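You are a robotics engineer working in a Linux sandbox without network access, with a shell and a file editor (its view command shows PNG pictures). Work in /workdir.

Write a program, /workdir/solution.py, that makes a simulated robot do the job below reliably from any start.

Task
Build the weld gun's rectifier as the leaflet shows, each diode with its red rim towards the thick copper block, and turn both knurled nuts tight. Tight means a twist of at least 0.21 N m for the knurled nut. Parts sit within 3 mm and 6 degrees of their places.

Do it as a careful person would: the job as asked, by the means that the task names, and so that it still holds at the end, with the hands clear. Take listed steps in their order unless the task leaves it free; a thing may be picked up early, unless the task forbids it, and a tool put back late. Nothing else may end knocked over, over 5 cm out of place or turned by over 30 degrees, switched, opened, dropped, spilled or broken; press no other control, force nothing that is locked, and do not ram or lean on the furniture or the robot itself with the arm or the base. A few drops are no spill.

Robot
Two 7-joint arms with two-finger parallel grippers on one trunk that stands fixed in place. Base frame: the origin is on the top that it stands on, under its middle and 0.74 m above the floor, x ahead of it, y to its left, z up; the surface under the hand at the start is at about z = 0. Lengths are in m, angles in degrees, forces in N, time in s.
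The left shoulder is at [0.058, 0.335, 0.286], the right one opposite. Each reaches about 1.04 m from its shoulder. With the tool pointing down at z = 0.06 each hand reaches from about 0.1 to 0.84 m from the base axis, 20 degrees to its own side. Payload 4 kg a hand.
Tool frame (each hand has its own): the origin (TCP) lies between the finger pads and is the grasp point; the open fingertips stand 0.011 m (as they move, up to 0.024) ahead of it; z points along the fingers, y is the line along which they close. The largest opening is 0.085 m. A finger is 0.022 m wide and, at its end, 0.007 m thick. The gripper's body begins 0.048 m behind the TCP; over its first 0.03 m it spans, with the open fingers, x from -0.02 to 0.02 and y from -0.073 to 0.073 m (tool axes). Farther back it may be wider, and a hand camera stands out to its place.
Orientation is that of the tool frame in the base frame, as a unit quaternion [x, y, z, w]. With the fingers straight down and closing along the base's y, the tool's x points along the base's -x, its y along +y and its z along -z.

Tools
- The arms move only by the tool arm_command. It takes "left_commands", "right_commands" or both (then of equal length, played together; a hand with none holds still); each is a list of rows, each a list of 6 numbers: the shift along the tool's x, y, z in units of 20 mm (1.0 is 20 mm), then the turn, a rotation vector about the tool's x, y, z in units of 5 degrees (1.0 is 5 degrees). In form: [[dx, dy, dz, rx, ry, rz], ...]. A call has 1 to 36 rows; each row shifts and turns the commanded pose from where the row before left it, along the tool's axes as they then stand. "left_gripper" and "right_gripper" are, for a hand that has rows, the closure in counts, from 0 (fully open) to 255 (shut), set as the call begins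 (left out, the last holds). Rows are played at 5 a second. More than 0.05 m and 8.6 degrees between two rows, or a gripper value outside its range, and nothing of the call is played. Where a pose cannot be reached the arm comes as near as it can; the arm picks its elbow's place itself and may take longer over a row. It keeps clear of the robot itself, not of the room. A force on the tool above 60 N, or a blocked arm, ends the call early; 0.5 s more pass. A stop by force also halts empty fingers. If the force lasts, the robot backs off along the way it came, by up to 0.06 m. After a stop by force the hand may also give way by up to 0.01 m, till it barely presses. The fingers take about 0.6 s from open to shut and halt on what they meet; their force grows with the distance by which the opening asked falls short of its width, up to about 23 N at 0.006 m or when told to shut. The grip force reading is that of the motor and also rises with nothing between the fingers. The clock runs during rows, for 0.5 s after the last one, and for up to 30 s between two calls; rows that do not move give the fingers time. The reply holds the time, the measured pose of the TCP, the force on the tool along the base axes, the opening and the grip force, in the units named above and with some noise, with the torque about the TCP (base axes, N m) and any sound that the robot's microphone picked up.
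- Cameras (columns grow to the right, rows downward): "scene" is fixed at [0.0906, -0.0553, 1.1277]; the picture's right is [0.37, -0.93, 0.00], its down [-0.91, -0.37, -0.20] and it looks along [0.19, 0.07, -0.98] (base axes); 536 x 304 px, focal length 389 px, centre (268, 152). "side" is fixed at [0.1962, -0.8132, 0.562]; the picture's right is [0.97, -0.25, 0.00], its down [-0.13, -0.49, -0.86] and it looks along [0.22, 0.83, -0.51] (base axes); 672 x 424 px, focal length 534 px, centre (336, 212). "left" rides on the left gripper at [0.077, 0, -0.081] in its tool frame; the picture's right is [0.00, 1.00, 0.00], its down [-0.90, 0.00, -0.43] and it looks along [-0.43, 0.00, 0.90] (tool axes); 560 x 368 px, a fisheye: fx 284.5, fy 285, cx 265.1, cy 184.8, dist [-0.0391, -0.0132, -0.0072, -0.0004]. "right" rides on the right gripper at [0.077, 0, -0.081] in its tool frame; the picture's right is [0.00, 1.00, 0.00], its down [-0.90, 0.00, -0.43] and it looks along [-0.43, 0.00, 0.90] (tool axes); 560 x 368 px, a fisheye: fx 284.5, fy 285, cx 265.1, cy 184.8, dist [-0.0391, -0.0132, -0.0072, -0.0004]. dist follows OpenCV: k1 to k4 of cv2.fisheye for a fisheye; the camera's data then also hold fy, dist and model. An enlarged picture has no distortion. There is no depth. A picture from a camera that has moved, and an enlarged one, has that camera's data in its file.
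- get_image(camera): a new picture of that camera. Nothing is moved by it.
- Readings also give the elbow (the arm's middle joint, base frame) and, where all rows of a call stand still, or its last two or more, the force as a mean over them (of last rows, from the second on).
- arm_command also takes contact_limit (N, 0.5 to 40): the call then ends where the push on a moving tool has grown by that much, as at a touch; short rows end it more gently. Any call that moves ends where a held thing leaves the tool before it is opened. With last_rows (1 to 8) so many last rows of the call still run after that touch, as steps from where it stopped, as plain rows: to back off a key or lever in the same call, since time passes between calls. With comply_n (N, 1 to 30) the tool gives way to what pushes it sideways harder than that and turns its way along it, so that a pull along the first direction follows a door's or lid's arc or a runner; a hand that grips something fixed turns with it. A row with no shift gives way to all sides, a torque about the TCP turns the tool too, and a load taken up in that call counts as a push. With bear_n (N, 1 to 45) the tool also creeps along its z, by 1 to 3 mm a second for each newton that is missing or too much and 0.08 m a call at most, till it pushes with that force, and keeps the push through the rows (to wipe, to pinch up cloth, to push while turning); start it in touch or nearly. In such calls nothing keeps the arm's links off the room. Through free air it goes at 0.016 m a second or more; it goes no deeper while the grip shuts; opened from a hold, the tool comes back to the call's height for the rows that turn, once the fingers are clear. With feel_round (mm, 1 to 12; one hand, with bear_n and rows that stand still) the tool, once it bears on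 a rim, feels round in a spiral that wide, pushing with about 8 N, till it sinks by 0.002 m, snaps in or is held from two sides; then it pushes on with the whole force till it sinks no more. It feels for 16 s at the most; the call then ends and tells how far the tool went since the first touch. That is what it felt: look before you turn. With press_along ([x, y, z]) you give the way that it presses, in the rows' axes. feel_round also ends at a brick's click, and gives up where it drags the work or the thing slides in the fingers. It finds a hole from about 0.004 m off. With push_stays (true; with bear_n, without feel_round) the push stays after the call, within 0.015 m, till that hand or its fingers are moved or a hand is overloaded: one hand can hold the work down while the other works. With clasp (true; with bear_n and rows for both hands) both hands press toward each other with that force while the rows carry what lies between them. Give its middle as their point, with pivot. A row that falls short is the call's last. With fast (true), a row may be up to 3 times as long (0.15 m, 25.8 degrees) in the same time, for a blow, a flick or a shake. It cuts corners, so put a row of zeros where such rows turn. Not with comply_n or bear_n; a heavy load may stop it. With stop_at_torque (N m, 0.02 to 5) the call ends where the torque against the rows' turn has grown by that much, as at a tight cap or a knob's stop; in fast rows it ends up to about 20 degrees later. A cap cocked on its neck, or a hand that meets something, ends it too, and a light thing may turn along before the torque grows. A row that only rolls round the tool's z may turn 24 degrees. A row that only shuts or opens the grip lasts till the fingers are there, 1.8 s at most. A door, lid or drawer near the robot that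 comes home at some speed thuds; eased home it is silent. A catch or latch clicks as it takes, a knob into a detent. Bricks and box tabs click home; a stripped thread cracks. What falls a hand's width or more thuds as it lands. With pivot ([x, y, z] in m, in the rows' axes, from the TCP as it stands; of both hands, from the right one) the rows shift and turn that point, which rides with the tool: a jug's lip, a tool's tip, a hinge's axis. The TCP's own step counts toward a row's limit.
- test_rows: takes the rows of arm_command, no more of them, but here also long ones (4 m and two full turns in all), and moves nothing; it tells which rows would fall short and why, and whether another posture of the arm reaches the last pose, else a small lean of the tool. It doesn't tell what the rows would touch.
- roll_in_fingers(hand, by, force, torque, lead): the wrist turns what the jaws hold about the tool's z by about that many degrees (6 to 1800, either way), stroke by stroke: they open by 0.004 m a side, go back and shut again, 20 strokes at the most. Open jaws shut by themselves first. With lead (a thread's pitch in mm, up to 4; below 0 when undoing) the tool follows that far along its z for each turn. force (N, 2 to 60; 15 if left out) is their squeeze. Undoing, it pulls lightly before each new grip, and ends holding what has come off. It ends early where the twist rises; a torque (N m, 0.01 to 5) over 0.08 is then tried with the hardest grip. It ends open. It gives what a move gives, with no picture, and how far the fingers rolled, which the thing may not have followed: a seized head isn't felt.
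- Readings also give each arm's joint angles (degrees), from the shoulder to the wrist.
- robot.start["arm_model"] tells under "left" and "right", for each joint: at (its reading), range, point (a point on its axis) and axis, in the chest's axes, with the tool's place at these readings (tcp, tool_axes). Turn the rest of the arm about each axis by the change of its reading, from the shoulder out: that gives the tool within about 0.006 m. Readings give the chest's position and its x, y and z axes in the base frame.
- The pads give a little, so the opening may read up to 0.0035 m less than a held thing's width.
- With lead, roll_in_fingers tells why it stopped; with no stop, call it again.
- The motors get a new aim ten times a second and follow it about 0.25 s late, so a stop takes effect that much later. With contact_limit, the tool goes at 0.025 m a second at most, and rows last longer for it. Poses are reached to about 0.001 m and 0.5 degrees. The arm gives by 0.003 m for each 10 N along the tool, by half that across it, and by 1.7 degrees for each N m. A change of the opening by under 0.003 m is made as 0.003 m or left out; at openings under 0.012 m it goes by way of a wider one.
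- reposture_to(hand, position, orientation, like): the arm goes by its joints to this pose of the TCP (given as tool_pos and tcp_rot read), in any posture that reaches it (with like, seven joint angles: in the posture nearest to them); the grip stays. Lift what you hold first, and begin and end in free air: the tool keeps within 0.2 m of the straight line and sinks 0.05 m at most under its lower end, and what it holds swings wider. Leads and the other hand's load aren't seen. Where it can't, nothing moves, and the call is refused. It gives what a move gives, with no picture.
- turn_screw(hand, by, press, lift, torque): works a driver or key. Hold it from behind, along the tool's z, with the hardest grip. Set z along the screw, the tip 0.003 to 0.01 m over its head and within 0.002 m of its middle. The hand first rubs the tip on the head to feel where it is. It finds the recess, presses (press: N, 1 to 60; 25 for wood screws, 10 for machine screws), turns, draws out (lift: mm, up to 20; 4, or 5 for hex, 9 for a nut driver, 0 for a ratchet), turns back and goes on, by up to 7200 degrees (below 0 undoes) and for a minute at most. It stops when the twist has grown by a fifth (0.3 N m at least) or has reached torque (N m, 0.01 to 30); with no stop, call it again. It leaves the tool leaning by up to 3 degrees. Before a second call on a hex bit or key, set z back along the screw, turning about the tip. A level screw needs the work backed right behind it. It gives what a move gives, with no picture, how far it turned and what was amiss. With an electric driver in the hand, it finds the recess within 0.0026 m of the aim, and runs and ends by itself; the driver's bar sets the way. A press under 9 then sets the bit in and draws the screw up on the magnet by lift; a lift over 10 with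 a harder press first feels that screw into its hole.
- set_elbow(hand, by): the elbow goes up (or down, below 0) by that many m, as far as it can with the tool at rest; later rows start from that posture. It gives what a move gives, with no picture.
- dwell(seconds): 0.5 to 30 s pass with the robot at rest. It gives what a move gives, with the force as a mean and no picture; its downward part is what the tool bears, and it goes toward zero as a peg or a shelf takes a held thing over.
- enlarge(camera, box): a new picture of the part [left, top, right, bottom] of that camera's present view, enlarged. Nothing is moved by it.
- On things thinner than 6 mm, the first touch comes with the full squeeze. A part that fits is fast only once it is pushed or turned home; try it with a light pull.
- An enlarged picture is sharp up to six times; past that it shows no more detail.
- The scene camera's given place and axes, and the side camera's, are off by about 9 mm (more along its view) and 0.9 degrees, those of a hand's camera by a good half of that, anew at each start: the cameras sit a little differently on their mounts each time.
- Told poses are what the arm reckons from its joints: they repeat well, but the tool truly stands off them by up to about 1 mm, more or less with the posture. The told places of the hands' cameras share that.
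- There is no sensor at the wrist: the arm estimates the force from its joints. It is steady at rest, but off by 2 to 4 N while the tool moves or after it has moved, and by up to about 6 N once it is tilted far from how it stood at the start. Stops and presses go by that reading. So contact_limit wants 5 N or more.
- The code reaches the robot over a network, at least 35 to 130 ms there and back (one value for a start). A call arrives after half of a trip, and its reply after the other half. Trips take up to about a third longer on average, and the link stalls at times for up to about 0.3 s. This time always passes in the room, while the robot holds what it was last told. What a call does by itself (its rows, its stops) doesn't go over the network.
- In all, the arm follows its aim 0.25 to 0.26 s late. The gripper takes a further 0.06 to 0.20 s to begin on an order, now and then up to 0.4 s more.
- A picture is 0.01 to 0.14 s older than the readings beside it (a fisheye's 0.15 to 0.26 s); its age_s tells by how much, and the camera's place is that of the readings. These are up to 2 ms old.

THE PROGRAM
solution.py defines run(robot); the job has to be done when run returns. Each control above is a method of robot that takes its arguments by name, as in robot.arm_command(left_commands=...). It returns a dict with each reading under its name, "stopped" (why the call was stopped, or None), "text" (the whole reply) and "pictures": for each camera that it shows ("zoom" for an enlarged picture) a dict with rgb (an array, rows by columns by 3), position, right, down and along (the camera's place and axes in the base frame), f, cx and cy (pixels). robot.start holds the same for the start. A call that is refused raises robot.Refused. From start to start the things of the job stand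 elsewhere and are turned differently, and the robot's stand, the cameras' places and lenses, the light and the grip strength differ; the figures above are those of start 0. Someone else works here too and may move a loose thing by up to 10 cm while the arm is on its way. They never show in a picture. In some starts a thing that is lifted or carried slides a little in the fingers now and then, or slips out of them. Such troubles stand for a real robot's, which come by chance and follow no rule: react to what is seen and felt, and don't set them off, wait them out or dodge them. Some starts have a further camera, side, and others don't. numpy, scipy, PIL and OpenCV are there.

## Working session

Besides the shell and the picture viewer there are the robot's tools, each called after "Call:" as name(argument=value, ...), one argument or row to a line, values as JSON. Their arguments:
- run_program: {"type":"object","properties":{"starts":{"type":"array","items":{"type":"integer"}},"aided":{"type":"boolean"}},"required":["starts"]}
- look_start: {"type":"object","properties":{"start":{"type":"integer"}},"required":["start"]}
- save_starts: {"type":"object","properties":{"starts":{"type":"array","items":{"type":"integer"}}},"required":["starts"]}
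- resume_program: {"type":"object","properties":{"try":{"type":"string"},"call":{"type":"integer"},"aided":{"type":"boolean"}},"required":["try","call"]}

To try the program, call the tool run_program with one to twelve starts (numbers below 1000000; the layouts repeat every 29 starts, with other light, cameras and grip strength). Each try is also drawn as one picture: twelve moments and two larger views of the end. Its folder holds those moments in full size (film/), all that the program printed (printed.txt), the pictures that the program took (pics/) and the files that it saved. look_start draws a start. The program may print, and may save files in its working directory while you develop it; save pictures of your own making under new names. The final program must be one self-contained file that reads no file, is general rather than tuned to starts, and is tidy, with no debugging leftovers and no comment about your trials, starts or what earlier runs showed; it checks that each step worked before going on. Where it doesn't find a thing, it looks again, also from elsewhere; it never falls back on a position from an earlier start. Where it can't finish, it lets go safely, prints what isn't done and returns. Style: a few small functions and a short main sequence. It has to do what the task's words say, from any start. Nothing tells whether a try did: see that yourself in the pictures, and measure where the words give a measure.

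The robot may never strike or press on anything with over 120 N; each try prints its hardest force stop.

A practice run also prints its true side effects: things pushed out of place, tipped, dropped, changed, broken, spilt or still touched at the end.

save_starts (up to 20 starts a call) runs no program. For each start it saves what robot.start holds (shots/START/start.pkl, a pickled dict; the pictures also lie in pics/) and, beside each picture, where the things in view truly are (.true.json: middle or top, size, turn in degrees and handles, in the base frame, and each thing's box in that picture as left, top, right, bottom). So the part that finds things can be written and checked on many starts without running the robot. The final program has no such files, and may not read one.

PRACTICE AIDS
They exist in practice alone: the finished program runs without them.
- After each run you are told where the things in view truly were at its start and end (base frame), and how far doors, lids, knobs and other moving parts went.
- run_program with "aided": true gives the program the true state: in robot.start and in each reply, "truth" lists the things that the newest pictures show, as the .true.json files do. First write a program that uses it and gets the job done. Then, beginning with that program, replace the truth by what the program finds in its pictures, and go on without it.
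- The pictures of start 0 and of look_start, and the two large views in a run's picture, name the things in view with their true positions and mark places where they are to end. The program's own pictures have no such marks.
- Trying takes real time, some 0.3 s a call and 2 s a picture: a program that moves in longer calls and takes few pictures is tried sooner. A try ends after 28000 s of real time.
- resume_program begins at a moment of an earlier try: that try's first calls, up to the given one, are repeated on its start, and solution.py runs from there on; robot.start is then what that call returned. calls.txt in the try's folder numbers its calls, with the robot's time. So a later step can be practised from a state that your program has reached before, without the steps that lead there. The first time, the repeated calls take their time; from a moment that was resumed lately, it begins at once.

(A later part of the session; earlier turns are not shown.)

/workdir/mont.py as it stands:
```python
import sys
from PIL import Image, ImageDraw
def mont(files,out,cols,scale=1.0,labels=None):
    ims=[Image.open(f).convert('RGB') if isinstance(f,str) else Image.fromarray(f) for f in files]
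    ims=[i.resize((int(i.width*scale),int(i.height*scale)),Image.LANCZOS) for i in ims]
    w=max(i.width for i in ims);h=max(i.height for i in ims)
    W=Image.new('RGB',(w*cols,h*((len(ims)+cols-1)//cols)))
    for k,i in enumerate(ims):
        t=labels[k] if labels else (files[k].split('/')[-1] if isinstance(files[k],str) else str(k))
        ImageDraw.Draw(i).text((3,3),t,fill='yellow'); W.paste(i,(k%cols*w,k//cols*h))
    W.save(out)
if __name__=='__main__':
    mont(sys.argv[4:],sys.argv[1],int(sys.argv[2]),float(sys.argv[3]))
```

```bash
cd /workdir && cat src/i_handle.py; cat dbg.py dbg_end.py build.sh lg.sh
```

```text
# ---------------------------------------------------------------- picking up and putting down

def lose(cell, part):
    """Notes that the part is no longer where it was thought to be."""
    cell.parts.remove(part)
    cell.lost_at = part.pose
    for arm in cell.arms:
        if arm.load is part:
            arm.load, cell.lost_at = None, arm.tool @ arm.hold


def check_hold(arm):
    """Measures how the load sits in the fingers."""
    part = arm.load
    if not arm.gripping:
        raise Trouble(f'the {part.kind.name} is not in the fingers')
    part.pose = arm.tool @ arm.hold
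    pose, score, _ = examine(arm, part, 6 * MM, IN_HAND)
    if score < 0.5:
        pose, score, _ = examine(arm, part, 15 * MM, IN_HAND, pitches=range(-42, 43, 12))
    if score < 0.35:
        raise Trouble(f'the {part.kind.name} has shifted in the fingers')
    arm.hold = inverse(arm.tool) @ pose


def grip(arm, part, grasp):
    """Feels its way from just above onto the part and shuts the fingers; around a thin part they skim the bench."""
    kind, goal = part.kind, part.pose @ grasp
    arm.settle(goal @ shift(z=-0.025), within=0.6 * MM)
    arm.feel(goal, 3 * MM)
    if np.linalg.norm((arm.tool - goal)[:3, 3]) > 2.5 * MM:
        raise Trouble(f'something is in the way of the {kind.name}')
    if kind.tips < 0 and moved(part.pose, np.multiply(kind.grip, MM))[2] < 5 * MM:
        touched = arm.feel(raised(goal, -0.01))
        log(' touch', touched, arm.tool, arm.read('wrist_force'))
        arm.slide(arm.tool @ shift(z=0.8 * (fingertips(arm.opening) - fingertips(kind.width * MM))))
    arm.jaws(0)
    hold = inverse(arm.tool) @ part.pose
    arm.load, arm.hold = part, shift(y=inverse(grasp)[1, 3] - hold[1, 3]) @ hold
    log(' grip', arm.side[0], kind.name, arm.opening * 1000, arm.tool, arm.read('wrist_force'))
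    if not arm.gripping:
        raise Trouble(f'the fingers did not close on the {kind.name}')


def take(pick):
    """Goes to the part, looking at it on the way in, and grips it."""
    _, arm, part, part.pose, grasp = pick
    approach = part.pose @ grasp @ shift(z=-0.08)
    arm.jaws(part.kind.gape)
    travel(arm, approach)
    try:
        for span in (15 * MM, 4 * MM):
            if not locate(arm, part, span):
                lose(arm.cell, part)
                raise Trouble(f'the {part.kind.name} is not where it was')
            arm.slide(part.pose @ grasp @ shift(z=-0.04), 0.01)
        grip(arm, part, grasp)
    except Trouble:
        arm.shun(approach)
        raise


def pick_up(pick):
    arm, lift = pick.arm, lift_of(pick.arm.cell, pick.part)
    take(pick)
    if arm.slide(raised(arm.tool, lift), 0.008):
        raise Trouble(f'the {pick.part.kind.name} did not come up')
    check_hold(arm)


def lower(arm, pose):
    """Lowers the load, the last millimetres slowly, till it touches."""
    tool = pose @ inverse(arm.hold)
    if arm.tool[2, 3] - tool[2, 3] < 8 * MM or not arm.feel(raised(tool, 5 * MM), 4 * MM):
        arm.feel(raised(tool, -4 * MM))
    log(' low', arm.side[0], arm.tool @ arm.hold, arm.read('wrist_force'))


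def let_go(arm):
    """Opens the fingers and draws the hand back."""
    part, arm.load = arm.load, None
    part.pose = arm.tool @ arm.hold
    arm.jaws(part.kind.gape)
    arm.slide(arm.tool @ shift(z=-0.06), 0.012)


def put_aside(arm):
    """Puts the load down on a free spot, turned as far towards the way it is wanted as the hand can lean."""
    part = arm.load
    for pitch in part.kind.pitches:
        if found := resting_place(arm, part, inverse(arm.hold), pitch):
            pose, rest = found
            log('ASIDE', pitch, rest.pose, pose @ inverse(arm.hold))
            travel(arm, raised(pose, CARRY_HEIGHTS[0]) @ inverse(arm.hold))
            lower(arm, pose)
            if not arm.gripping:
                raise Trouble(f'the {part.kind.name} is not in the fingers')
            let_go(arm)
            part.kind, part.fallen = rest.kind, True
            part.lay(rest.pose)
            return
    raise Trouble(f'there is no room to put the {part.kind.name} down')


def slide_part(cell, part, suits):
    """Slides a part along the bench to where suits() holds; there it has to be looked for anew."""
    pick, tools = plan_slide(cell, part, suits)
    arm, kind = pick.arm, part.kind
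    log('SLIDE', kind.name, arm.side, pick.pose @ pick.grasp, tools[-1], pick.part.kind.grip, pick.part.kind.yaws)
    part.kind = pick.part.kind
    try:
        take(pick._replace(part=part))
        arm.follow(line(arm.tool, raised(arm.tool, 3 * MM)) + tools[1:], contact_limit=20)
        arm.feel(raised(arm.tool, -3 * MM))
        let_go(arm)
    finally:
        part.kind = kind
    lose(cell, part)


# ---------------------------------------------------------------- building the stack

NEAR = (1.5, 1.5, 1, 0, 0, 0.5)
SEARCH = np.array([(0, 0), (0, 0), (2, 0), (-2, 0), (0, 2), (0, -2), (3, 3), (-3, -3), (3, -3), (-3, 3)]) * 0.4 * MM
ON_A_PIN = (DIODE, TURNED_DIODE, PUCK, SPRING)


def line_up(arm, step):
    """Brings the load just above its guide. Returns its place, in the tie plate's frame."""
    def above(height):
        return raised(base.pose @ place, height - place[2, 3]) @ inverse(arm.hold)

    cell, base = arm.cell, arm.cell.base
    place = inverse(base.pose) @ best_place(arm, arm.load, inverse(arm.hold), cell.place_of(step))[1]
    travel(arm, above(OVER_STUDS))
    check_hold(arm)
    if not locate(arm, base, 12 * MM):
        raise Trouble('the tie plate is not where it was')
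    if step.kind in ON_A_PIN:
        locate(arm, cell.stack[-1], 2 * MM, NEAR)
        place[:2, 3] = (inverse(base.pose) @ cell.stack[-1].pose)[:2, 3]
    arm.settle(above(OVER_STUDS), within=0.7 * MM)
    if arm.feel(above(step.gate + 5 * MM), 3 * MM):
        raise Trouble(f'the {step.kind.name} caught on a stud')
    return place


def sink(arm, pose, depth):
    """Lowers the load into its guide, and on for as long as it is in. Returns whether it got to its place."""
    arm.feel(raised(pose, depth - 6 * MM if depth > 0.01 else -4 * MM) @ inverse(arm.hold))
    for _ in range(5):
        check_hold(arm)
        off = inverse(pose) @ arm.tool @ arm.hold
        level = tilt_of(off) < (7 if arm.load.kind in (SLEEVE, *ON_A_PIN) else 3.5)
        log(' seat', arm.load.kind.name, level, off[2, 3] * 1000, arm.tool @ arm.hold, arm.read('wrist_force'))
        if level and -3 * MM < off[2, 3] < min(0.55 * depth, 6 * MM):
            return True
        if off[2, 3] + STUD_X * MM * abs(off[2, 0]) > depth - 3.5 * MM:
            break
        lower(arm, pose)
    return False


def seat(arm, step):
    """Lowers the load over its guide; where it catches, it lifts it and tries close by."""
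    base, place = arm.cell.base, line_up(arm, step)
    depth = step.gate - place[2, 3]
    for dx, dy in SEARCH:
        check_hold(arm)
        if step.gate == SLEEVE_TOP * MM:
            locate_studs(arm)
        else:
            locate(arm, base, 2 * MM, NEAR)
        pose = base.pose @ place @ shift(dx, dy)
        arm.settle(raised(pose, depth + 4 * MM) @ inverse(arm.hold))
        if sink(arm, pose, depth):
            return
        arm.slide(raised(arm.tool, step.gate + 6 * MM - (arm.tool @ arm.hold)[2, 3]), 6 * MM)
    arm.shun(base.pose @ place @ inverse(arm.hold))
    raise Trouble(f'the {step.kind.name} does not go down to its place')


def is_in_place(cell, step, pose):
    """Whether a part in this pose fills the step. A nut may be anywhere on its thread."""
    off, period = inverse(cell.place_of(step)) @ pose, step.kind.period
    if step.kind is NUT:
        off[2, 3] -= np.clip(off[2, 3], NUT_SEAT - 2 * MM - step.place[2, 3], 0)
    askew = abs((yaw_of(off) + period / 2) % period - period / 2) if period else 0
    return np.linalg.norm(off[:3, 3]) < 3 * MM and max(tilt_of(off), askew) < (10 if step.kind is NUT else 4)


def sits(arm, part, step):
    """Looks whether the part lies at the step's place."""
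    pose, score, _ = examine(arm, part, 3 * MM, (2, 2, 3 if part.kind is NUT else 1, 1.5, 1.5, 2))
    part.pose = levelled(pose, pose[2, 3] if part.kind is NUT else step.place[2, 3])
    return score > 0.4 and is_in_place(arm.cell, step, pose)


def run_down(arm):
    """Spins the nut between the fingers, a quarter turn at a time, till it meets the yoke."""
    way = (arm.tool @ arm.hold)[2, 3] - NUT_SEAT
    start, stopped = raised(arm.tool, 3 * MM - way), None
    for _ in range(3 + int(max(way, 0) / MM / PITCH * 4)):
        if 'torque' not in str(stopped):
            stopped = arm.cell.call('roll_in_fingers', hand=arm.side, by=90, torque=0.3, lead=PITCH)
            log('ROLL', stopped, arm.cell.readings.get('fingers rolled'), arm.tool, arm.opening * 1000, arm.read('joint angles').round().astype(int))
            arm.follow(sweep(arm, arm.tool, start) + [start])


def twist_nut(arm, start, torque):
    """One slow stroke with the hardest grip. Returns whether the nut stood that torque before the fingers slipped."""
    arm.jaws(0)
    stopped = arm.gripping and arm.slide(arm.tool @ turn(z=80), 0.01, rest=0, stop_at_torque=torque)
    log('TWIST', torque, stopped, arm.tool, arm.opening * 1000, arm.read('gripper_force'))
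    arm.jaws(NUT.gape)
    arm.follow(sweep(arm, arm.tool, start) + [start])
    return 'torque' in str(stopped)


def leave(arm, step):
    """Lets the load go at its place and looks whether it sits."""
    part = arm.load
    let_go(arm)
    arm.slide(raised(arm.tool, max(0.0, 0.15 - arm.tool[2, 3])))
    part.pose = levelled(part.pose, NUT_SEAT if part.kind is NUT else step.place[2, 3])
    if not sits(arm, part, step):
        lose(arm.cell, part)
        raise Trouble(f'the {part.kind.name} does not sit in its place')
    part.step = step


def deliver(arm):
    """Builds the load in if it is held well for that, else puts it down for a better grip."""
    cell, part, grasp = arm.cell, arm.load, inverse(arm.hold)
    step, leeway = cell.step, 3 if part.kind is NUT else 12
    if (cell.in_doubt or part.kind is not step.kind or abs(lean_of(grasp)) > part.kind.lean + leeway
            or best_place(arm, part, grasp, cell.place_of(step))[0] < LEAST_ROOM):
        put_aside(arm)
        return
    seat(arm, step)
    if part.kind is NUT:
        run_down(arm)
    leave(arm, step)


def tighten(cell, nut):
    """Twists a nut tight, now that both are on, and looks whether it is down on the yoke."""
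    pick = choose_pick(cell, [nut], lambda _, grasp: abs(lean_of(grasp)) < NUT.lean, lambda _: AMPLE_ROOM)
    if pick is None:
        cell.shunned = []
        raise Trouble('a nut cannot be reached')
    take(pick)
    run_down(pick.arm)
    start = pick.arm.tool
    stood = [twist_nut(pick.arm, start, FULL_TWIST) for _ in range(STROKES)]
    stood = any(stood) or any(twist_nut(pick.arm, start, torque) for torque in LESSER_TWISTS)
    leave(pick.arm, nut.step)
    nut.tight = stood and nut.pose[2, 3] < NUT_SEAT + 2.5 * MM


def fetch(cell):
    """Picks up a part for the step, a fallen one first, or else makes that possible."""
    parts = [part for part in cell.parts if part.counts_as(cell.step.kind) and not part.step]
    parts = [part for part in parts if part.fallen] or parts
    if not parts:
        raise Trouble(f'the {cell.step.kind.name} was not found')
    if not cell.stack and not base_is_served(cell):
        slide_part(cell, cell.base, lambda: base_is_served(cell))
    elif pick := direct_pick(cell, parts) or relay_pick(cell, parts):
        log('PICK', pick.part.kind.name, pick.arm.side, pick.pose @ pick.grasp, 'lean %.0f' % lean_of(pick.grasp), pick.merit)
        pick_up(pick)
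    elif cell.shunned:
        cell.shunned = []
    else:
        slide_part(cell, parts[0], lambda: relay_pick(cell, parts[:1]))


# ---------------------------------------------------------------- after a mishap

def get_clear(arm):
    """Notes a lost load, and takes the hand out of the way."""
    if arm.load and not arm.gripping:
        gape = arm.load.kind.gape
        lose(arm.cell, arm.load)
        arm.jaws(gape)
    if arm.load:
        arm.load.pose = arm.tool @ arm.hold
        arm.slide(raised(arm.tool, max(0.0, lift_of(arm.cell, arm.load))), 0.008)
    elif arm.tool[2, 3] < 0.15:
        arm.slide(arm.tool @ shift(z=-0.04), 0.012)
        arm.slide(raised(arm.tool, max(0.0, 0.15 - arm.tool[2, 3])))


def view_base(cell):
    """Measures the tie plate from above. Returns the arm that did."""
    for arm in by_nearness(cell, cell.base.pose):
        for view in views_of(arm, raised(cell.base.pose, 0.07)[:3, 3]):
            with suppress(Trouble):
                travel(arm, view)
                if locate(arm, cell.base, 12 * MM) or locate(arm, cell.base, 110 * MM):
                    return arm
    raise Trouble('the tie plate is not where it was')


def check_stack(cell):
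    """A part may have fallen into its place, or have knocked the topmost one off its pin."""
    arm, step = view_base(cell), cell.step
    for part in cell.parts:
        if step and not part.step and part.kind is step.kind and is_in_place(cell, step, part.pose):
            part.step, part.pose = step, levelled(part.pose, part.pose[2, 3])
    for top in cell.stack[-1:]:
        covered = any(gap(top.shape, raised(top.pose, up), [(part.shape, part.pose)]) < 0
                      for part in cell.parts if not part.step and part.kind is not BASE for up in (0.01, 0.03, 0.05, 0.07))
        if top.kind in ON_A_PIN and not covered and not sits(arm, top, top.step):
            lose(cell, top)
            raise Trouble(f'the {top.kind.name} has left its place')
    cell.in_doubt = False


# ---------------------------------------------------------------- the job

PATIENCE, TIME_LIMIT = 30, 6000


def prepare(cell):
    for arm in cell.arms:
        arm.slide(overhead(arm.side, arm.tool, 0.36))
    find_leaflet(cell)
    for arm in cell.arms[::-1]:
        calibrate(arm)
    cell.parts, cell.stands = [], []
    survey(cell)


def advance(cell):
    """Does the next thing that the job needs."""
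    holder = next((arm for arm in cell.arms if arm.load), None)
    if holder:
        deliver(holder)
        return
    survey(cell, [BASE])
    if missing(cell, [BASE]):
        raise Trouble('the tie plate was not found')
    if cell.step and missing(cell, [cell.step.kind]):
        search(cell, cell.step.kind)
    if cell.in_doubt:
        check_stack(cell)
    if cell.step:
        fetch(cell)
    else:
        tighten(cell, next(nut for nut in cell.stack[-2:] if not nut.tight))


def progress(cell):
    return len(cell.stack) + sum(part.tight for part in cell.parts)


def reach_stage(cell, stage):
    """Works on, getting over mishaps, until the job has come that far."""
    cell.shunned, reason = [], 'the work makes no headway'
    for _ in range(PATIENCE):
        if progress(cell) >= stage:
            return
        if cell.readings['t'] > TIME_LIMIT:
            break
        try:
            advance(cell)
        except Trouble as trouble:
            log('TROUBLE', trouble)
            cell.in_doubt, reason = True, trouble
            for arm in cell.arms:
                get_clear(arm)
    raise Trouble(reason)


def withdraw(cell):
    """Puts down what is still held and takes both hands away."""
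    for arm in cell.arms:
        with suppress(Trouble):
            if arm.load and arm.gripping:
                put_aside(arm)
        with suppress(Trouble):
            if arm.load:
                arm.feel(raised(arm.tool, -arm.tool[2, 3]), 4 * MM)
                let_go(arm)
            park(arm)


def run(robot):
    cell = Cell(robot)
    try:
        prepare(cell)
        for stage in range(1, len(STEPS) + NUT.count + 1):
            reach_stage(cell, stage)
    except Trouble as trouble:
        left = [step.kind.name for step in STEPS if all(part.step is not step for part in cell.parts)]
        print(f'Not done: {", ".join([*left, "tightening both nuts"])}; {trouble}.')
    withdraw(cell)


# DEBUG
import pickle, time
np.set_printoptions(precision=2, suppress=True, linewidth=200)
_D = dict(cell=None, n=0, t0=time.time())
_LOG = open('log.txt', 'w')
def _fmt(x):
    if isinstance(x, np.ndarray) and x.shape == (4, 4):
        return '(%.1f %.1f %.1f y%.1f t%.1f)' % (*x[:3, 3] * 1000, yaw_of(x), np.degrees(np.arccos(min(1, abs(x[2, 2])))))
    if isinstance(x, np.ndarray) and x.shape == (6,) and np.abs(x[:3]).max() < .2:
        return '[%.1f %.1f %.1f | %.1f %.1f %.1f]' % (*x[:3] * 1000, *x[3:])
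    if isinstance(x, float): return '%.3f' % x
    return str(x)
def log(*a, picture=None, shape=None, fit=None, inspected=None):
    c = _D['cell']; tag = ''
    if inspected is not None:
        _D['n'] += 1; tag = '#%d' % _D['n']
        pics, kind, point, pose = inspected; ims = []
        for p in pics:
            im = p.smooth.clip(0, 255).astype(np.uint8).copy()
            if pose is not None:
                for u in visible_edges(p, kind.shape, pose, [])[1]: im[int(u[1] + .5), int(u[0] + .5)] = (255, 0, 255)
            ims.append(cv2.resize(im, None, fx=400 / im.shape[0], fy=400 / im.shape[0], interpolation=cv2.INTER_AREA)[:399])
        if ims: cv2.imwrite('see%03d.jpg' % _D['n'], np.hstack(ims)[..., ::-1])
        plain = lambda shapes: [((s.planes, s.hulls, s.edges), f) for s, f in shapes]
        pickle.dump(dict(pics=[dict(vars(p), smooth=p.smooth.astype(np.float16), screens=plain(p.screens)) for p in pics], kind=kind.name, point=point, pose=pose,
                         parts=[(p.kind.name, p.pose, STEPS.index(p.step) if False else next((i for i, s in enumerate(STEPS) if s is p.step), None)) for p in c.parts],
                         fixed=plain(c.fixed), stands=plain(c.stands)), open('insp%03d.pkl' % _D['n'], 'wb'))
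    if picture is not None:
        _D['n'] += 1; tag = '#%d' % _D['n']
        im = picture.smooth.clip(0, 255).astype(np.uint8).copy()
        for u in visible_edges(picture, shape, fit, [])[1]: im[int(u[1] + .5), int(u[0] + .5)] = (255, 0, 255)
        cv2.imwrite('see%03d.jpg' % _D['n'], im[..., ::-1])
    print('%.0f' % (c.readings['t'] if c else 0), *map(_fmt, a), tag, file=_LOG, flush=True)
_init = Cell.__init__
def _i(s, r): _D['cell'] = s; _init(s, r)
Cell.__init__ = _i
_call = Cell.call
def _c(s, control, **k):
    if s.readings['t'] > CAP: raise TimeoutError('cap')
    return _call(s, control, **k)
Cell.call = _c
CAP = 3200
_go = go
def go(arm, goal):
    _go(arm, goal)
    e = np.linalg.norm(arm.read('elbow') - linkage(arm.side, posture(arm.side, arm.tool))[0])
    log(' go', arm.side[0], goal, 'elbow %.2f' % e, arm.read('joint angles').round().astype(int))
_run = run
def run(robot):
    import traceback
    try: _run(robot)
    except Exception as e:
        log(traceback.format_exc()); print('EXC', repr(e))
    log('real %.0f cpu %.0f' % (time.time() - _D['t0'], time.process_time()))
#!/bin/bash
# usage: build.sh [extra files]  -> solution.py
cd /workdir; cat src/[a-z]_*.py "$@" > solution.py; python3 -c "import ast;ast.parse(open('/workdir/solution.py').read())" && wc -l solution.py
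#!/bin/bash
# lg.sh RUN_start from to [all]
sed -n "$2,$3p" runs/$1/log.txt | { if [ -z "$4" ]; then grep -v '^[0-9]*  *go '; else cat; fi; } | sed -E 's/ d \[[^]]*\]//; s/thin copper //; s/thick copper //; s/insulating //; s/knurled //; s/  +/ /g' | cut -c1-150
```

```bash
cd /workdir && cat off.py t4.py rl.py ins.py; grep -n "TROUBLE\|PICK\|SLIDE\|ASIDE" runs/028_start135/log.txt | head -30; ./lg.sh 028_start135 1 70 | grep -v mount | tail -32
```

```text
# offline cell built from the true layout
import glob
for f in sorted(glob.glob('/workdir/src/[a-z]_*.py')): exec(compile(open(f).read(),f,'exec'))
from lib0 import truth, start
np.set_printoptions(precision=3,suppress=True,linewidth=200)
def log(*a,**k): pass
NAME={'tie plate':BASE,'insulating sleeve':SLEEVE,'insulating board':BOARD,'thin copper plate':PLATE,'welding diode':DIODE,'thick copper block':BLOCK,'thrust puck':PUCK,'disc spring':SPRING,'steel yoke':YOKE,'knurled nut':NUT}
class R: pass
def all_truth(s):
    T=truth(s)
    if s+29<=48:
        for t in truth(s+29):
            if not any(t['name']==o['name'] and np.linalg.norm(np.subtract(t['centre'],o['centre']))<.01 for o in T): T.append(t)
    return T
def make_cell(s):
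    r=R(); r.start=start(s); cell=Cell(r); T=all_truth(s)
    t=[t for t in T if t['name']=='leaflet'][0]; pose=flat(*t['centre'][:2],t['yaw']+90)@shift(-.097)
    cell.fixed+=[(LEAFLET,pose@LEAFLET_UPRIGHT),(WALL,flat(*moved(pose,[.1,0,0])[:2],90*round(yaw_of(pose)/90)))]
    for t in T:
        k=NAME.get(t['name'])
        if k:
            h,st=STANDS.get(k,(0,None)); p=flat(*t['centre'][:2],t['yaw']+180*(k is BLOCK),h*MM)@shift(*-k.shape.middle[:2])
            cell.parts.append(Part(k,p))
            if st: cell.stands.append((st,raised(p,-h*MM)))
    return cell
def put(arm,tool,opening=.06):
    r=arm.cell.readings; s=arm.side; q=posture(s,tool)
    r[s+'_tool_pos']=tool[:3,3]; r[s+'_tcp_rot']=Rotation.from_matrix(tool[:3,:3]).as_quat(); r[s+'_gripper_width']=opening
    r[s+'_elbow']=linkage(s,q)[0]; r[s+'_joint angles']=[0]*6+[q[5]*(1 if s=='left' else -1)]
exec(open('/workdir/off.py').read())
import time,sys
def desc(pick):
    lean=round(lean_of(pick.grasp))
    return pick.arm.side[0]+(str(lean) if lean else '')+('!%d'%(pick.merit*1000) if pick.merit<.005 else '')
def do_slide(c,p,suits,out):
    pick,tools=plan_slide(c,p,suits); new=raised(tools[-1],-.003)@inverse(pick.pose@pick.grasp)@p.pose
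    out.append('[slide %s %s g%s y%s d%.2f t%d]'%(p.kind.name.split()[-1],desc(pick),pick.part.kind.grip[0],pick.part.kind.yaws[0],apart(new,p.pose),wrap(yaw_of(new)-yaw_of(p.pose)))); p.pose=levelled(new,0)
def parked(a): put(a,linkage(a.side,PARKED)[2])
def route(a,goal,out,tag):
    t=time.time(); fr=best_route(a,goal); ST['t'].append(time.time()-t)
    if fr is None: out.append('NOWAY-'+tag); put(a,goal,a.opening); return
    if a.load:
        low=np.array([a.load.shape.lowest(f@a.hold) for f in fr])
        over=np.array([gap(a.load.shape,raised(f@a.hold,-l),a.cell.obstacles())<0 for f,l in zip(fr,low)])
        ST['rows'].append(len(fr)); ST['high'].append((low>.04).sum()); ST['over'].append((over&(low<=.04)).sum())
        if low.max()>.135 : out.append('HIGH-'+tag)
    put(a,goal,a.opening)
ST=dict(t=[],rows=[],high=[],over=[])
def do_pick(pick,out):
    a,p=pick.arm,pick.part; parked(a.other); put(a,a.tool,p.kind.gape); tool=pick.pose@pick.grasp
    route(a,tool@shift(z=-.08),out,'pick'); put(a,raised(tool,lift_of(a.cell,p)),p.kind.width*MM); a.load=p; a.hold=inverse(pick.grasp); p.pose=a.tool@a.hold
def do_step(c,out):
    step=c.step
    for k in range(5):
        parts=[p for p in c.parts if p.counts_as(step.kind) and not p.step]; parts=[p for p in parts if p.fallen] or parts
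        d=direct_pick(c,parts); pick=d or relay_pick(c,parts)
        if not pick:
            do_slide(c,parts[0],lambda:relay_pick(c,parts[:1]),out); continue
        p,a=pick.part,pick.arm; do_pick(pick,out)
        if d:
            out.append(desc(pick)); m,pose=best_place(a,p,pick.grasp,c.place_of(step))
            route(a,raised(pose,OVER_STUDS-pose[2,3])@pick.grasp,out,'place'); a.load=None; p.pose=pose; p.step=step; put(a,raised(pose@pick.grasp,.12)); return
        for pitch in p.kind.pitches:
            if found:=resting_place(a,p,pick.grasp,pitch):
                pose,rest=found; spot=rest.pose; route(a,raised(pose,.03)@pick.grasp,out,'aside'); a.load=None
                p.kind=rest.kind; p.fallen=True; p.lay(spot); put(a,pose@pick.grasp@shift(z=-.06),p.kind.gape)
                out.append('*%s/%d(%.2f,%.2f)'%(desc(pick),pitch,*spot[:2,3])); break
        else: raise Trouble('no spot '+p.kind.name)
    raise Trouble('no headway '+step.kind.name)
if __name__=='__main__':
  for s in map(int,sys.argv[1:]) if len(sys.argv)>1 else range(29):
    c=make_cell(s); t0=time.time(); out=[]
    for a in c.arms: parked(a)
    try:
      if not base_is_served(c): do_slide(c,c.base,lambda:base_is_served(c),out)
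      while c.step: do_step(c,out)
    except Trouble as e: out.append('TROUBLE '+str(e))
    print(s,' '.join(out),'%.0fs'%(time.time()-t0),flush=True)
  print({k:(np.mean(v).round(2),np.max(v).round(2)) for k,v in ST.items()})
exec(open('/workdir/ins.py').read())
import json
from PIL import Image
def load(f,mount=np.eye(4)):
    d=json.load(open(f[:-4]+'.json')); d['rgb']=np.array(Image.open(f).convert('RGB')); return Picture(d,mount),d
class Run:
    def __init__(s,run):
        s.run=run='runs/'+run; s.L=open(run+'/log.txt').read().split('\n'); s.mount={}; s.seen={}; k=0; side=None
        s.Z=sorted(glob.glob(run+'/pics/*zoom.png'),key=lambda f:int(f.split('/')[-1].split('_')[0]))
        for i,l in enumerate(s.L):
            m=re.search(r'see (\w) ([a-z ]+) \((\S+) (\S+) (\S+) y(\S+) t(\S+)\).*score (\S+) #(\d+)',l)
            if m:
                side=m.group(1); v=list(map(float,m.groups()[2:8]))
                s.seen[int(m.group(9))]=dict(line=i,side=side,kind=ALLK[m.group(2)],pose=flat(v[0]*MM,v[1]*MM,v[3],v[2]*MM),tilt=v[4],score=v[5],zoom=k,t=int(l.split()[0])); k+=1
            elif 'INSPECT' in l:
                k+=len(pickle.load(open(run+'/insp%03d.pkl'%int(l.split('#')[-1]),'rb'))['pics'])
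            if ' mount ' in l: s.mount[side]=twist(np.array(l.split('[')[1].split(']')[0].split(),float)*[MM,MM,MM,1,1,1])
        s.bench={}
    def pic(s,n):
        e=s.seen[n]; p,d=load(s.Z[e['zoom']],s.mount[e['side']]); side={'l':'left','r':'right'}[e['side']]
        if side not in s.bench:
            f=[f for f in sorted(glob.glob(s.run+'/pics/*_%s.png'%side)) if not f.split('/')[-1].startswith('000')][0]; s.bench[side]=bench_tone(load(f)[0])
        p.bench=s.bench[side]; r=R(); r.start=start(0); s.cam=Cell(r).arms[0].camera
        p.tool=p.told@inverse(s.cam)
        return p
exec(open('/workdir/off.py').read())
import pickle,re,time,sys
from mont import mont
ALLK={k.name:k for k in (*KINDS,TURNED_DIODE)}
def load_insp(f):
    d=pickle.load(open(f,'rb')); un=lambda L:[(Shape(*s),fr) for s,fr in L]
    pics=[]
    for v in d['pics']:
        p=Picture.__new__(Picture); vars(p).update(v); p.smooth=p.smooth.astype(np.float32); p.screens=un(p.screens); pics.append(p)
    r=R(); r.start=start(0); c=Cell(r); c.fixed=un(d['fixed'])
    c.parts=[Part(ALLK[n],pose,None if i is None else STEPS[i]) for n,pose,i in d['parts']]
    c.stands=un(d.get('stands',[]))
    return c,pics,ALLK[d['kind']],d['point'],d['pose']
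def fmt(x): return 'None' if x is None else '(%.1f %.1f %.1f y%.0f t%.1f)' % (*x[:3, 3] * 1000, yaw_of(x), tilt_of(x))
def overlay(pics,shape,pose,out,h=500,crop=None):
    ims=[]
    for p in pics:
        im=p.smooth.clip(0,255).astype(np.uint8).copy(); k=1
        if crop:
            c=p.project(moved(pose,shape.middle)); r=int(crop*p.scale(pose)); k=h/(2*r)
            M=np.array([[k,0,-(c[0]-r)*k],[0,k,-(c[1]-r)*k]]); im=cv2.warpAffine(im,M,(h,h),flags=cv2.INTER_CUBIC); f=lambda u:u*k+M[:,2]
        else:
            k=h/im.shape[0]; im=cv2.resize(im,(int(im.shape[1]*k),h)); f=lambda u:(u+.5)*k-.5
        if pose is not None:
            for u in visible_edges(p,shape,pose,p.screens)[1]: cv2.circle(im,tuple(int(x+.5) for x in f(u)),1,(255,0,255),-1)
        ims.append(im)
    cv2.imwrite(out,np.hstack(ims)[...,::-1])
99:144 PICK sleeve right (235.5 121.7 74.7 y75.0 t0.0) lean 0 0.012 
116:194 PICK sleeve right (235.6 169.7 74.7 y75.0 t0.0) lean 0 0.008 
133:238 PICK insulating board right (430.7 200.1 33.3 y89.8 t0.0) lean 0 0.008 
150:288 PICK thin copper plate left (415.7 375.2 17.6 y22.7 t0.0) lean 0 0.012 
168:344 PICK diode right (246.4 313.5 22.9 y75.0 t0.0) lean 0 0.012 
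185:407 PICK thick copper block right (314.0 -164.3 17.6 y-27.1 t0.0) lean 0 0.011 
202:458 PICK diode right (112.0 -17.4 24.3 y-30.0 t47.0) lean -47 0.011 
208:481 ASIDE 65 (560.0 -240.0 0.0 y105.0 t0.0) (560.8 -238.1 23.3 y105.7 t68.4) 
211:503 PICK turned diode right (560.0 -240.0 27.3 y15.0 t0.0) lean 0 0.009 
228:563 PICK thin copper plate left (333.3 188.1 17.6 y7.9 t0.0) lean 0 0.011 
246:612 PICK thrust puck left (56.4 -224.5 26.5 y105.0 t20.0) lean -20 0.006 
261:677 PICK disc spring left (429.9 -135.3 33.5 y-45.0 t0.0) lean 0 0.010 
276:716 TROUBLE the yoke cannot be brought within reach 
280:722 TROUBLE the yoke cannot be brought within reach 
284:726 TROUBLE the yoke cannot be brought within reach 
288:730 TROUBLE the yoke cannot be brought within reach 
292:734 TROUBLE the yoke cannot be brought within reach 
296:737 TROUBLE the yoke cannot be brought within reach 
300:741 TROUBLE the yoke cannot be brought within reach 
304:744 TROUBLE the yoke cannot be brought within reach 
308:750 TROUBLE the yoke cannot be brought within reach 
312:756 TROUBLE the yoke cannot be brought within reach 
316:760 TROUBLE the yoke cannot be brought within reach 
320:763 TROUBLE the yoke cannot be brought within reach 
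324:767 TROUBLE the yoke cannot be brought within reach 
328:773 TROUBLE the yoke cannot be brought within reach 
332:778 TROUBLE the yoke cannot be brought within reach 
336:782 TROUBLE the yoke cannot be brought within reach 
340:786 TROUBLE the yoke cannot be brought within reach 
344:789 TROUBLE the yoke cannot be brought within reach 
16 unwound right [ 0 8 0 50 0 60 0] 
36 leaflet (512.6 48.3 0.0 y3.0 t0.0) 0.172 
40 see r tie plate (319.0 -8.0 -4.2 y164.4 t0.6) score 0.69 #1
40 see r block (320.0 -150.3 -11.1 y153.2 t1.5) score 0.80 #2
40 see r plate (332.7 206.9 -7.1 y-172.1 t0.2) score 0.79 #3
40 see r plate (412.6 391.5 -3.3 y-157.7 t0.3) score 0.62 #4
40 see r board (432.3 209.5 3.2 y89.9 t1.2) score 1.00 #5
40 see r diode (106.8 -8.3 -6.2 y0.0 t0.4) score 0.57 #6
40 see r diode (247.5 319.6 -4.4 y0.0 t0.5) score 0.81 #7
40 see r yoke (135.1 -728.5 1.1 y64.6 t0.1) score 0.31 #8
40 see r yoke (306.3 -362.3 -10.4 y152.5 t1.4) score 0.53 #9
40 see r disc spring (431.1 -129.6 5.6 y-0.0 t0.3) score 1.00 #10
48 see r yoke (304.3 -364.2 -12.4 y151.9 t3.2) score 0.94 #11
53 see r yoke (308.4 -370.6 0.3 y152.1 t1.7) score 0.91 #12
55 see r yoke (306.4 -366.0 0.8 y151.9 t1.6) score 0.78 #13
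61 see r yoke (307.0 -366.7 -1.5 y151.9 t1.7) score 0.68 #14
66 see r yoke (306.7 -366.6 -0.4 y152.3 t1.0) score 0.74 #15
69 see r yoke (306.9 -366.8 -0.5 y152.3 t0.9) score 0.76 #16
74 see r yoke (305.6 -365.1 -3.7 y152.2 t0.2) score 0.86 #17
76 see r yoke (305.9 -366.6 -1.3 y151.4 t1.8) score 0.75 #18
84 unwound right [-2 8 -3 50 1 60 -1] 
88 see l plate (406.8 377.8 -10.9 y-156.8 t2.4) score 0.87 #19
94 see l plate (403.5 390.0 1.9 y-156.9 t0.5) score 0.72 #20
96 see l plate (410.8 387.1 1.4 y-157.0 t1.1) score 0.73 #21
102 see l plate (410.7 386.3 -1.1 y-156.6 t1.3) score 0.79 #22
107 see l plate (410.9 386.8 0.4 y-156.8 t0.9) score 0.91 #23
109 see l plate (411.1 387.2 -0.3 y-156.8 t1.6) score 0.85 #24
114 see l plate (409.7 387.4 -2.1 y-156.5 t1.3) score 0.75 #25
117 see l plate (409.9 385.1 -3.6 y-157.4 t1.3) score 0.68 #26
```

```bash
cd /workdir && grep -n "TROUBLE\|PICK\|SLIDE\|ASIDE\|INSPECT\|TEXT" runs/028_start143/log.txt | cut -c1-200; ls runs/028_start143 | grep -v "^see\|^insp" | head -20
```

```text
96:138 SLIDE tie plate right (659.1 -39.0 93.7 y-93.1 t0.0) (624.1 -99.6 96.7 y-93.1 t0.0) (42, 0, 85) (90, 270) 
103:179 SLIDE tie plate right (704.6 -84.9 93.7 y99.6 t0.0) (670.0 -104.9 96.7 y99.6 t0.0) (42, 0, 85) (90, 270) 
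110:212 PICK sleeve right (430.1 -117.4 74.7 y30.0 t0.0) lean 0 0.012 
127:263 PICK sleeve right (478.3 -117.4 74.7 y30.0 t0.0) lean 0 0.012 
144:304 PICK insulating board right (398.7 78.0 33.3 y0.1 t0.0) lean 0 0.010 
161:350 PICK thin copper plate left (234.9 -48.0 19.3 y-102.1 t10.0) lean 10 0.011 
166:369 TROUBLE the thin copper plate is not where it was 
171:391  INSPECT thin copper plate [236.  36.  10.] 0.150 (227.7 36.4 26.1 y74.4 t16.6) #86
176:421  INSPECT thin copper plate [ 480. -232.   10.] 0.000 (495.4 -224.6 15.3 y-31.5 t16.7) #87
193:498  INSPECT thin copper plate [236.  76.  10.] 0.345 (230.0 33.2 15.9 y74.7 t15.0) #88
199:530  INSPECT thin copper plate [568. -44.  10.] 0.119 (421.6 10.9 11.1 y5.1 t1.0) #89
209:574 TEXT 189, -0.3409, 0.7021]
215:576 TEXT 9, -0.3409, 0.7021]
221:579 TEXT 189, -0.3409, 0.7021]
227:579  INSPECT thin copper plate [168. 596.  10.] 0 None #90
231:596  INSPECT thin copper plate [ 748. -252.   10.] 0.076 (744.1 -210.2 18.2 y-46.8 t7.1) #91
234:610 PICK thin copper plate left (430.9 -13.9 19.3 y26.3 t10.0) lean -10 0.009 
240:632 TEXT oint angles: [-5.3, 8.3, -6.7, 49.9, 1.9, 59.7, -0.9]
247:632 TROUBLE the left hand did not get there: stopped in row 8 (left hand): the held thing left the tool; the commanded pose is now the measured one 
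252:659  INSPECT thin copper plate [236.  36.  10.] 0.230 (230.7 27.0 22.6 y-104.9 t17.3) #96
256:688  INSPECT thin copper plate [452.  20.  10.] 0.151 (471.6 35.8 -0.1 y-172.5 t3.6) #97
261:715  INSPECT thin copper plate [ 480. -228.   10.] 0.008 (481.1 -235.3 17.4 y2.4 t21.8) #98
268:754  INSPECT thin copper plate [568. -44.  10.] 0.423 (471.0 33.5 4.7 y-172.9 t4.2) #99
274:786  INSPECT thin copper plate [512.  24.  10.] 0.138 (469.8 37.3 12.7 y-164.0 t1.7) #100
281:820  INSPECT thin copper plate [ 644. -200.   10.] 0.085 (757.5 -198.9 22.4 y-21.3 t10.0) #101
283:833 TEXT 181, -0.341, 0.702]
289:835 TEXT 181, -0.341, 0.702]
295:835  INSPECT thin copper plate [280. 608.  10.] 0 None #102
304:874  INSPECT thin copper plate [236.  76.  10.] 0.104 (248.1 33.0 24.5 y-75.9 t4.6) #103
316:929 TEXT 219, -0.3399, 0.7021]
322:931 TEXT  [0.1219, -0.3399, 0.7021]
328:934 TEXT 8, -0.3398, 0.7021]
334:934  INSPECT thin copper plate [188. 564.  10.] 0 None #104
335:935 TEXT .3398, 0.7021]
341:938 TEXT , -0.3398, 0.7021]
347:941 TEXT 29, -0.3401, 0.7017]
353:941  INSPECT thin copper plate [164. 612.  10.] 0 None #105
356:947 TROUBLE the thin copper plate was not found 
361:976  INSPECT thin copper plate [484.  48.  10.] 0.439 (471.5 32.4 3.4 y-171.4 t4.1) #107
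365:998  INSPECT thin copper plate [236.  32.  10.] 0.104 (249.1 27.4 14.7 y-76.3 t3.1) #108
370:1028  INSPECT thin copper plate [448.  12.  10.] 0.436 (471.6 32.6 3.5 y-171.6 t4.1) #109
374:1057  INSPECT thin copper plate [ 480. -228.   10.] 0.013 (492.2 -188.6 62.4 y-117.6 t89.2) #110
381:1092  INSPECT thin copper plate [572. -44.  10.] 0.809 (471.1 33.4 4.2 y-171.8 t4.7) #111
384:1104 PICK thin copper plate right (473.5 20.3 20.7 y-171.8 t4.7) lean 0 0.004 
401:1158 PICK diode right (479.5 -226.6 22.9 y15.0 t0.0) lean 0 0.012 
416:1202 PICK thick copper block right (752.2 -205.9 17.6 y135.4 t0.0) lean 0 0.009 
421:1224 TROUBLE the thick copper block did not come up 
426:1249  INSPECT thick copper block [ 748. -212.   10.] 0.144 (764.0 -203.8 19.5 y-86.9 t3.9) #135
430:1277  INSPECT thick copper block [ 640. -200.   10.] 0.163 (734.6 -213.4 31.0 y-173.2 t19.7) #136
434:1310  INSPECT thick copper block [564. -44.  10.] 0.066 (650.9 -114.2 44.9 y149.4 t36.2) #137
439:1336  INSPECT thick copper block [ 712. -196.   10.] 0.638 (743.3 -213.4 0.8 y-45.7 t0.4) #138
443:1349 PICK thick copper block right (751.9 -205.0 17.6 y134.3 t0.0) lean 0 0.010 
460:1397 PICK diode right (564.7 -39.6 24.3 y120.0 t47.0) lean -47 0.011 
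466:1417 ASIDE 65 (520.0 80.0 0.0 y-30.0 t0.0) (521.5 78.3 23.5 y-30.4 t68.5) 
469:1436 PICK turned diode right (520.0 80.0 27.3 y45.0 t0.0) lean 0 0.012 
490:1527  INSPECT thin copper plate [ 644. -200.   10.] 0.101 (629.1 -112.7 76.0 y8.4 t20.5) #164
495:1557  INSPECT thin copper plate [244.  64.  10.] 0.751 (230.8 38.0 1.3 y-105.4 t0.6) #165
496:1557 PICK thin copper plate left (242.5 35.6 19.3 y-105.4 t10.0) lean 10 0.010 
515:1619 PICK thrust puck right (644.9 -201.1 24.0 y-60.0 t0.0) lean 0 0.009 
532:1690 PICK disc spring left (732.2 79.0 35.0 y-15.0 t10.0) lean 10 0.012 
548:1750 PICK yoke right (974.8 -62.5 24.5 y25.1 t55.0) lean 55 0.011 
558:1802 TROUBLE the yoke did not come up 
559:1804 ASIDE 0 (560.0 40.0 0.0 y-45.0 t0.0) (552.9 47.2 24.8 y-45.3 t55.1) 
567:1836 PICK yoke right (560.0 40.0 25.6 y-45.0 t0.0) lean 0 0.010 
584:1886 PICK knurled nut left (838.7 93.7 29.9 y-15.0 t20.0) lean 20 0.012 
590:1918 TROUBLE the knurled nut did not come up 
595:1946  INSPECT knurled nut [836. 132.  10.] 0.865 (837.0 132.5 17.1 y-61.5 t1.5) #212
598:1957 PICK knurled nut right (832.5 124.6 25.5 y-122.8 t46.3) lean 133 0.010 
605:1987 ASIDE 70 (520.0 80.0 0.0 y-30.0 t0.0) (518.0 81.6 17.1 y-30.2 t61.7) 
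608:2003 PICK knurled nut right (520.0 80.0 27.6 y45.0 t0.0) lean 0 0.012 
647:2327 PICK knurled nut right (876.1 -3.3 29.9 y15.0 t30.0) lean 30 0.012 
653:2350 ASIDE 0 (400.0 0.0 0.0 y-60.0 t0.0) (397.1 6.0 30.7 y-60.1 t30.7) 
654:2356 TEXT t angles: [63.4, 56.1, 33.1, 80.5, 3.8, 39.4, -77.9]
661:2356 TROUBLE the right hand did not get there: stopped in row 16 (right hand): the held thing left the tool; the commanded pose is now the measured one 
666:2379  INSPECT knurled nut [644.   0.  10.] 0.791 (647.1 -1.9 1.0 y-22.0 t1.2) #229
669:2389 PICK knurled nut right (647.1 -1.9 27.6 y23.0 t0.0) lean 0 0.012 
calls.txt
film
film.png
log.txt
pics
printed.txt
solution.py
```

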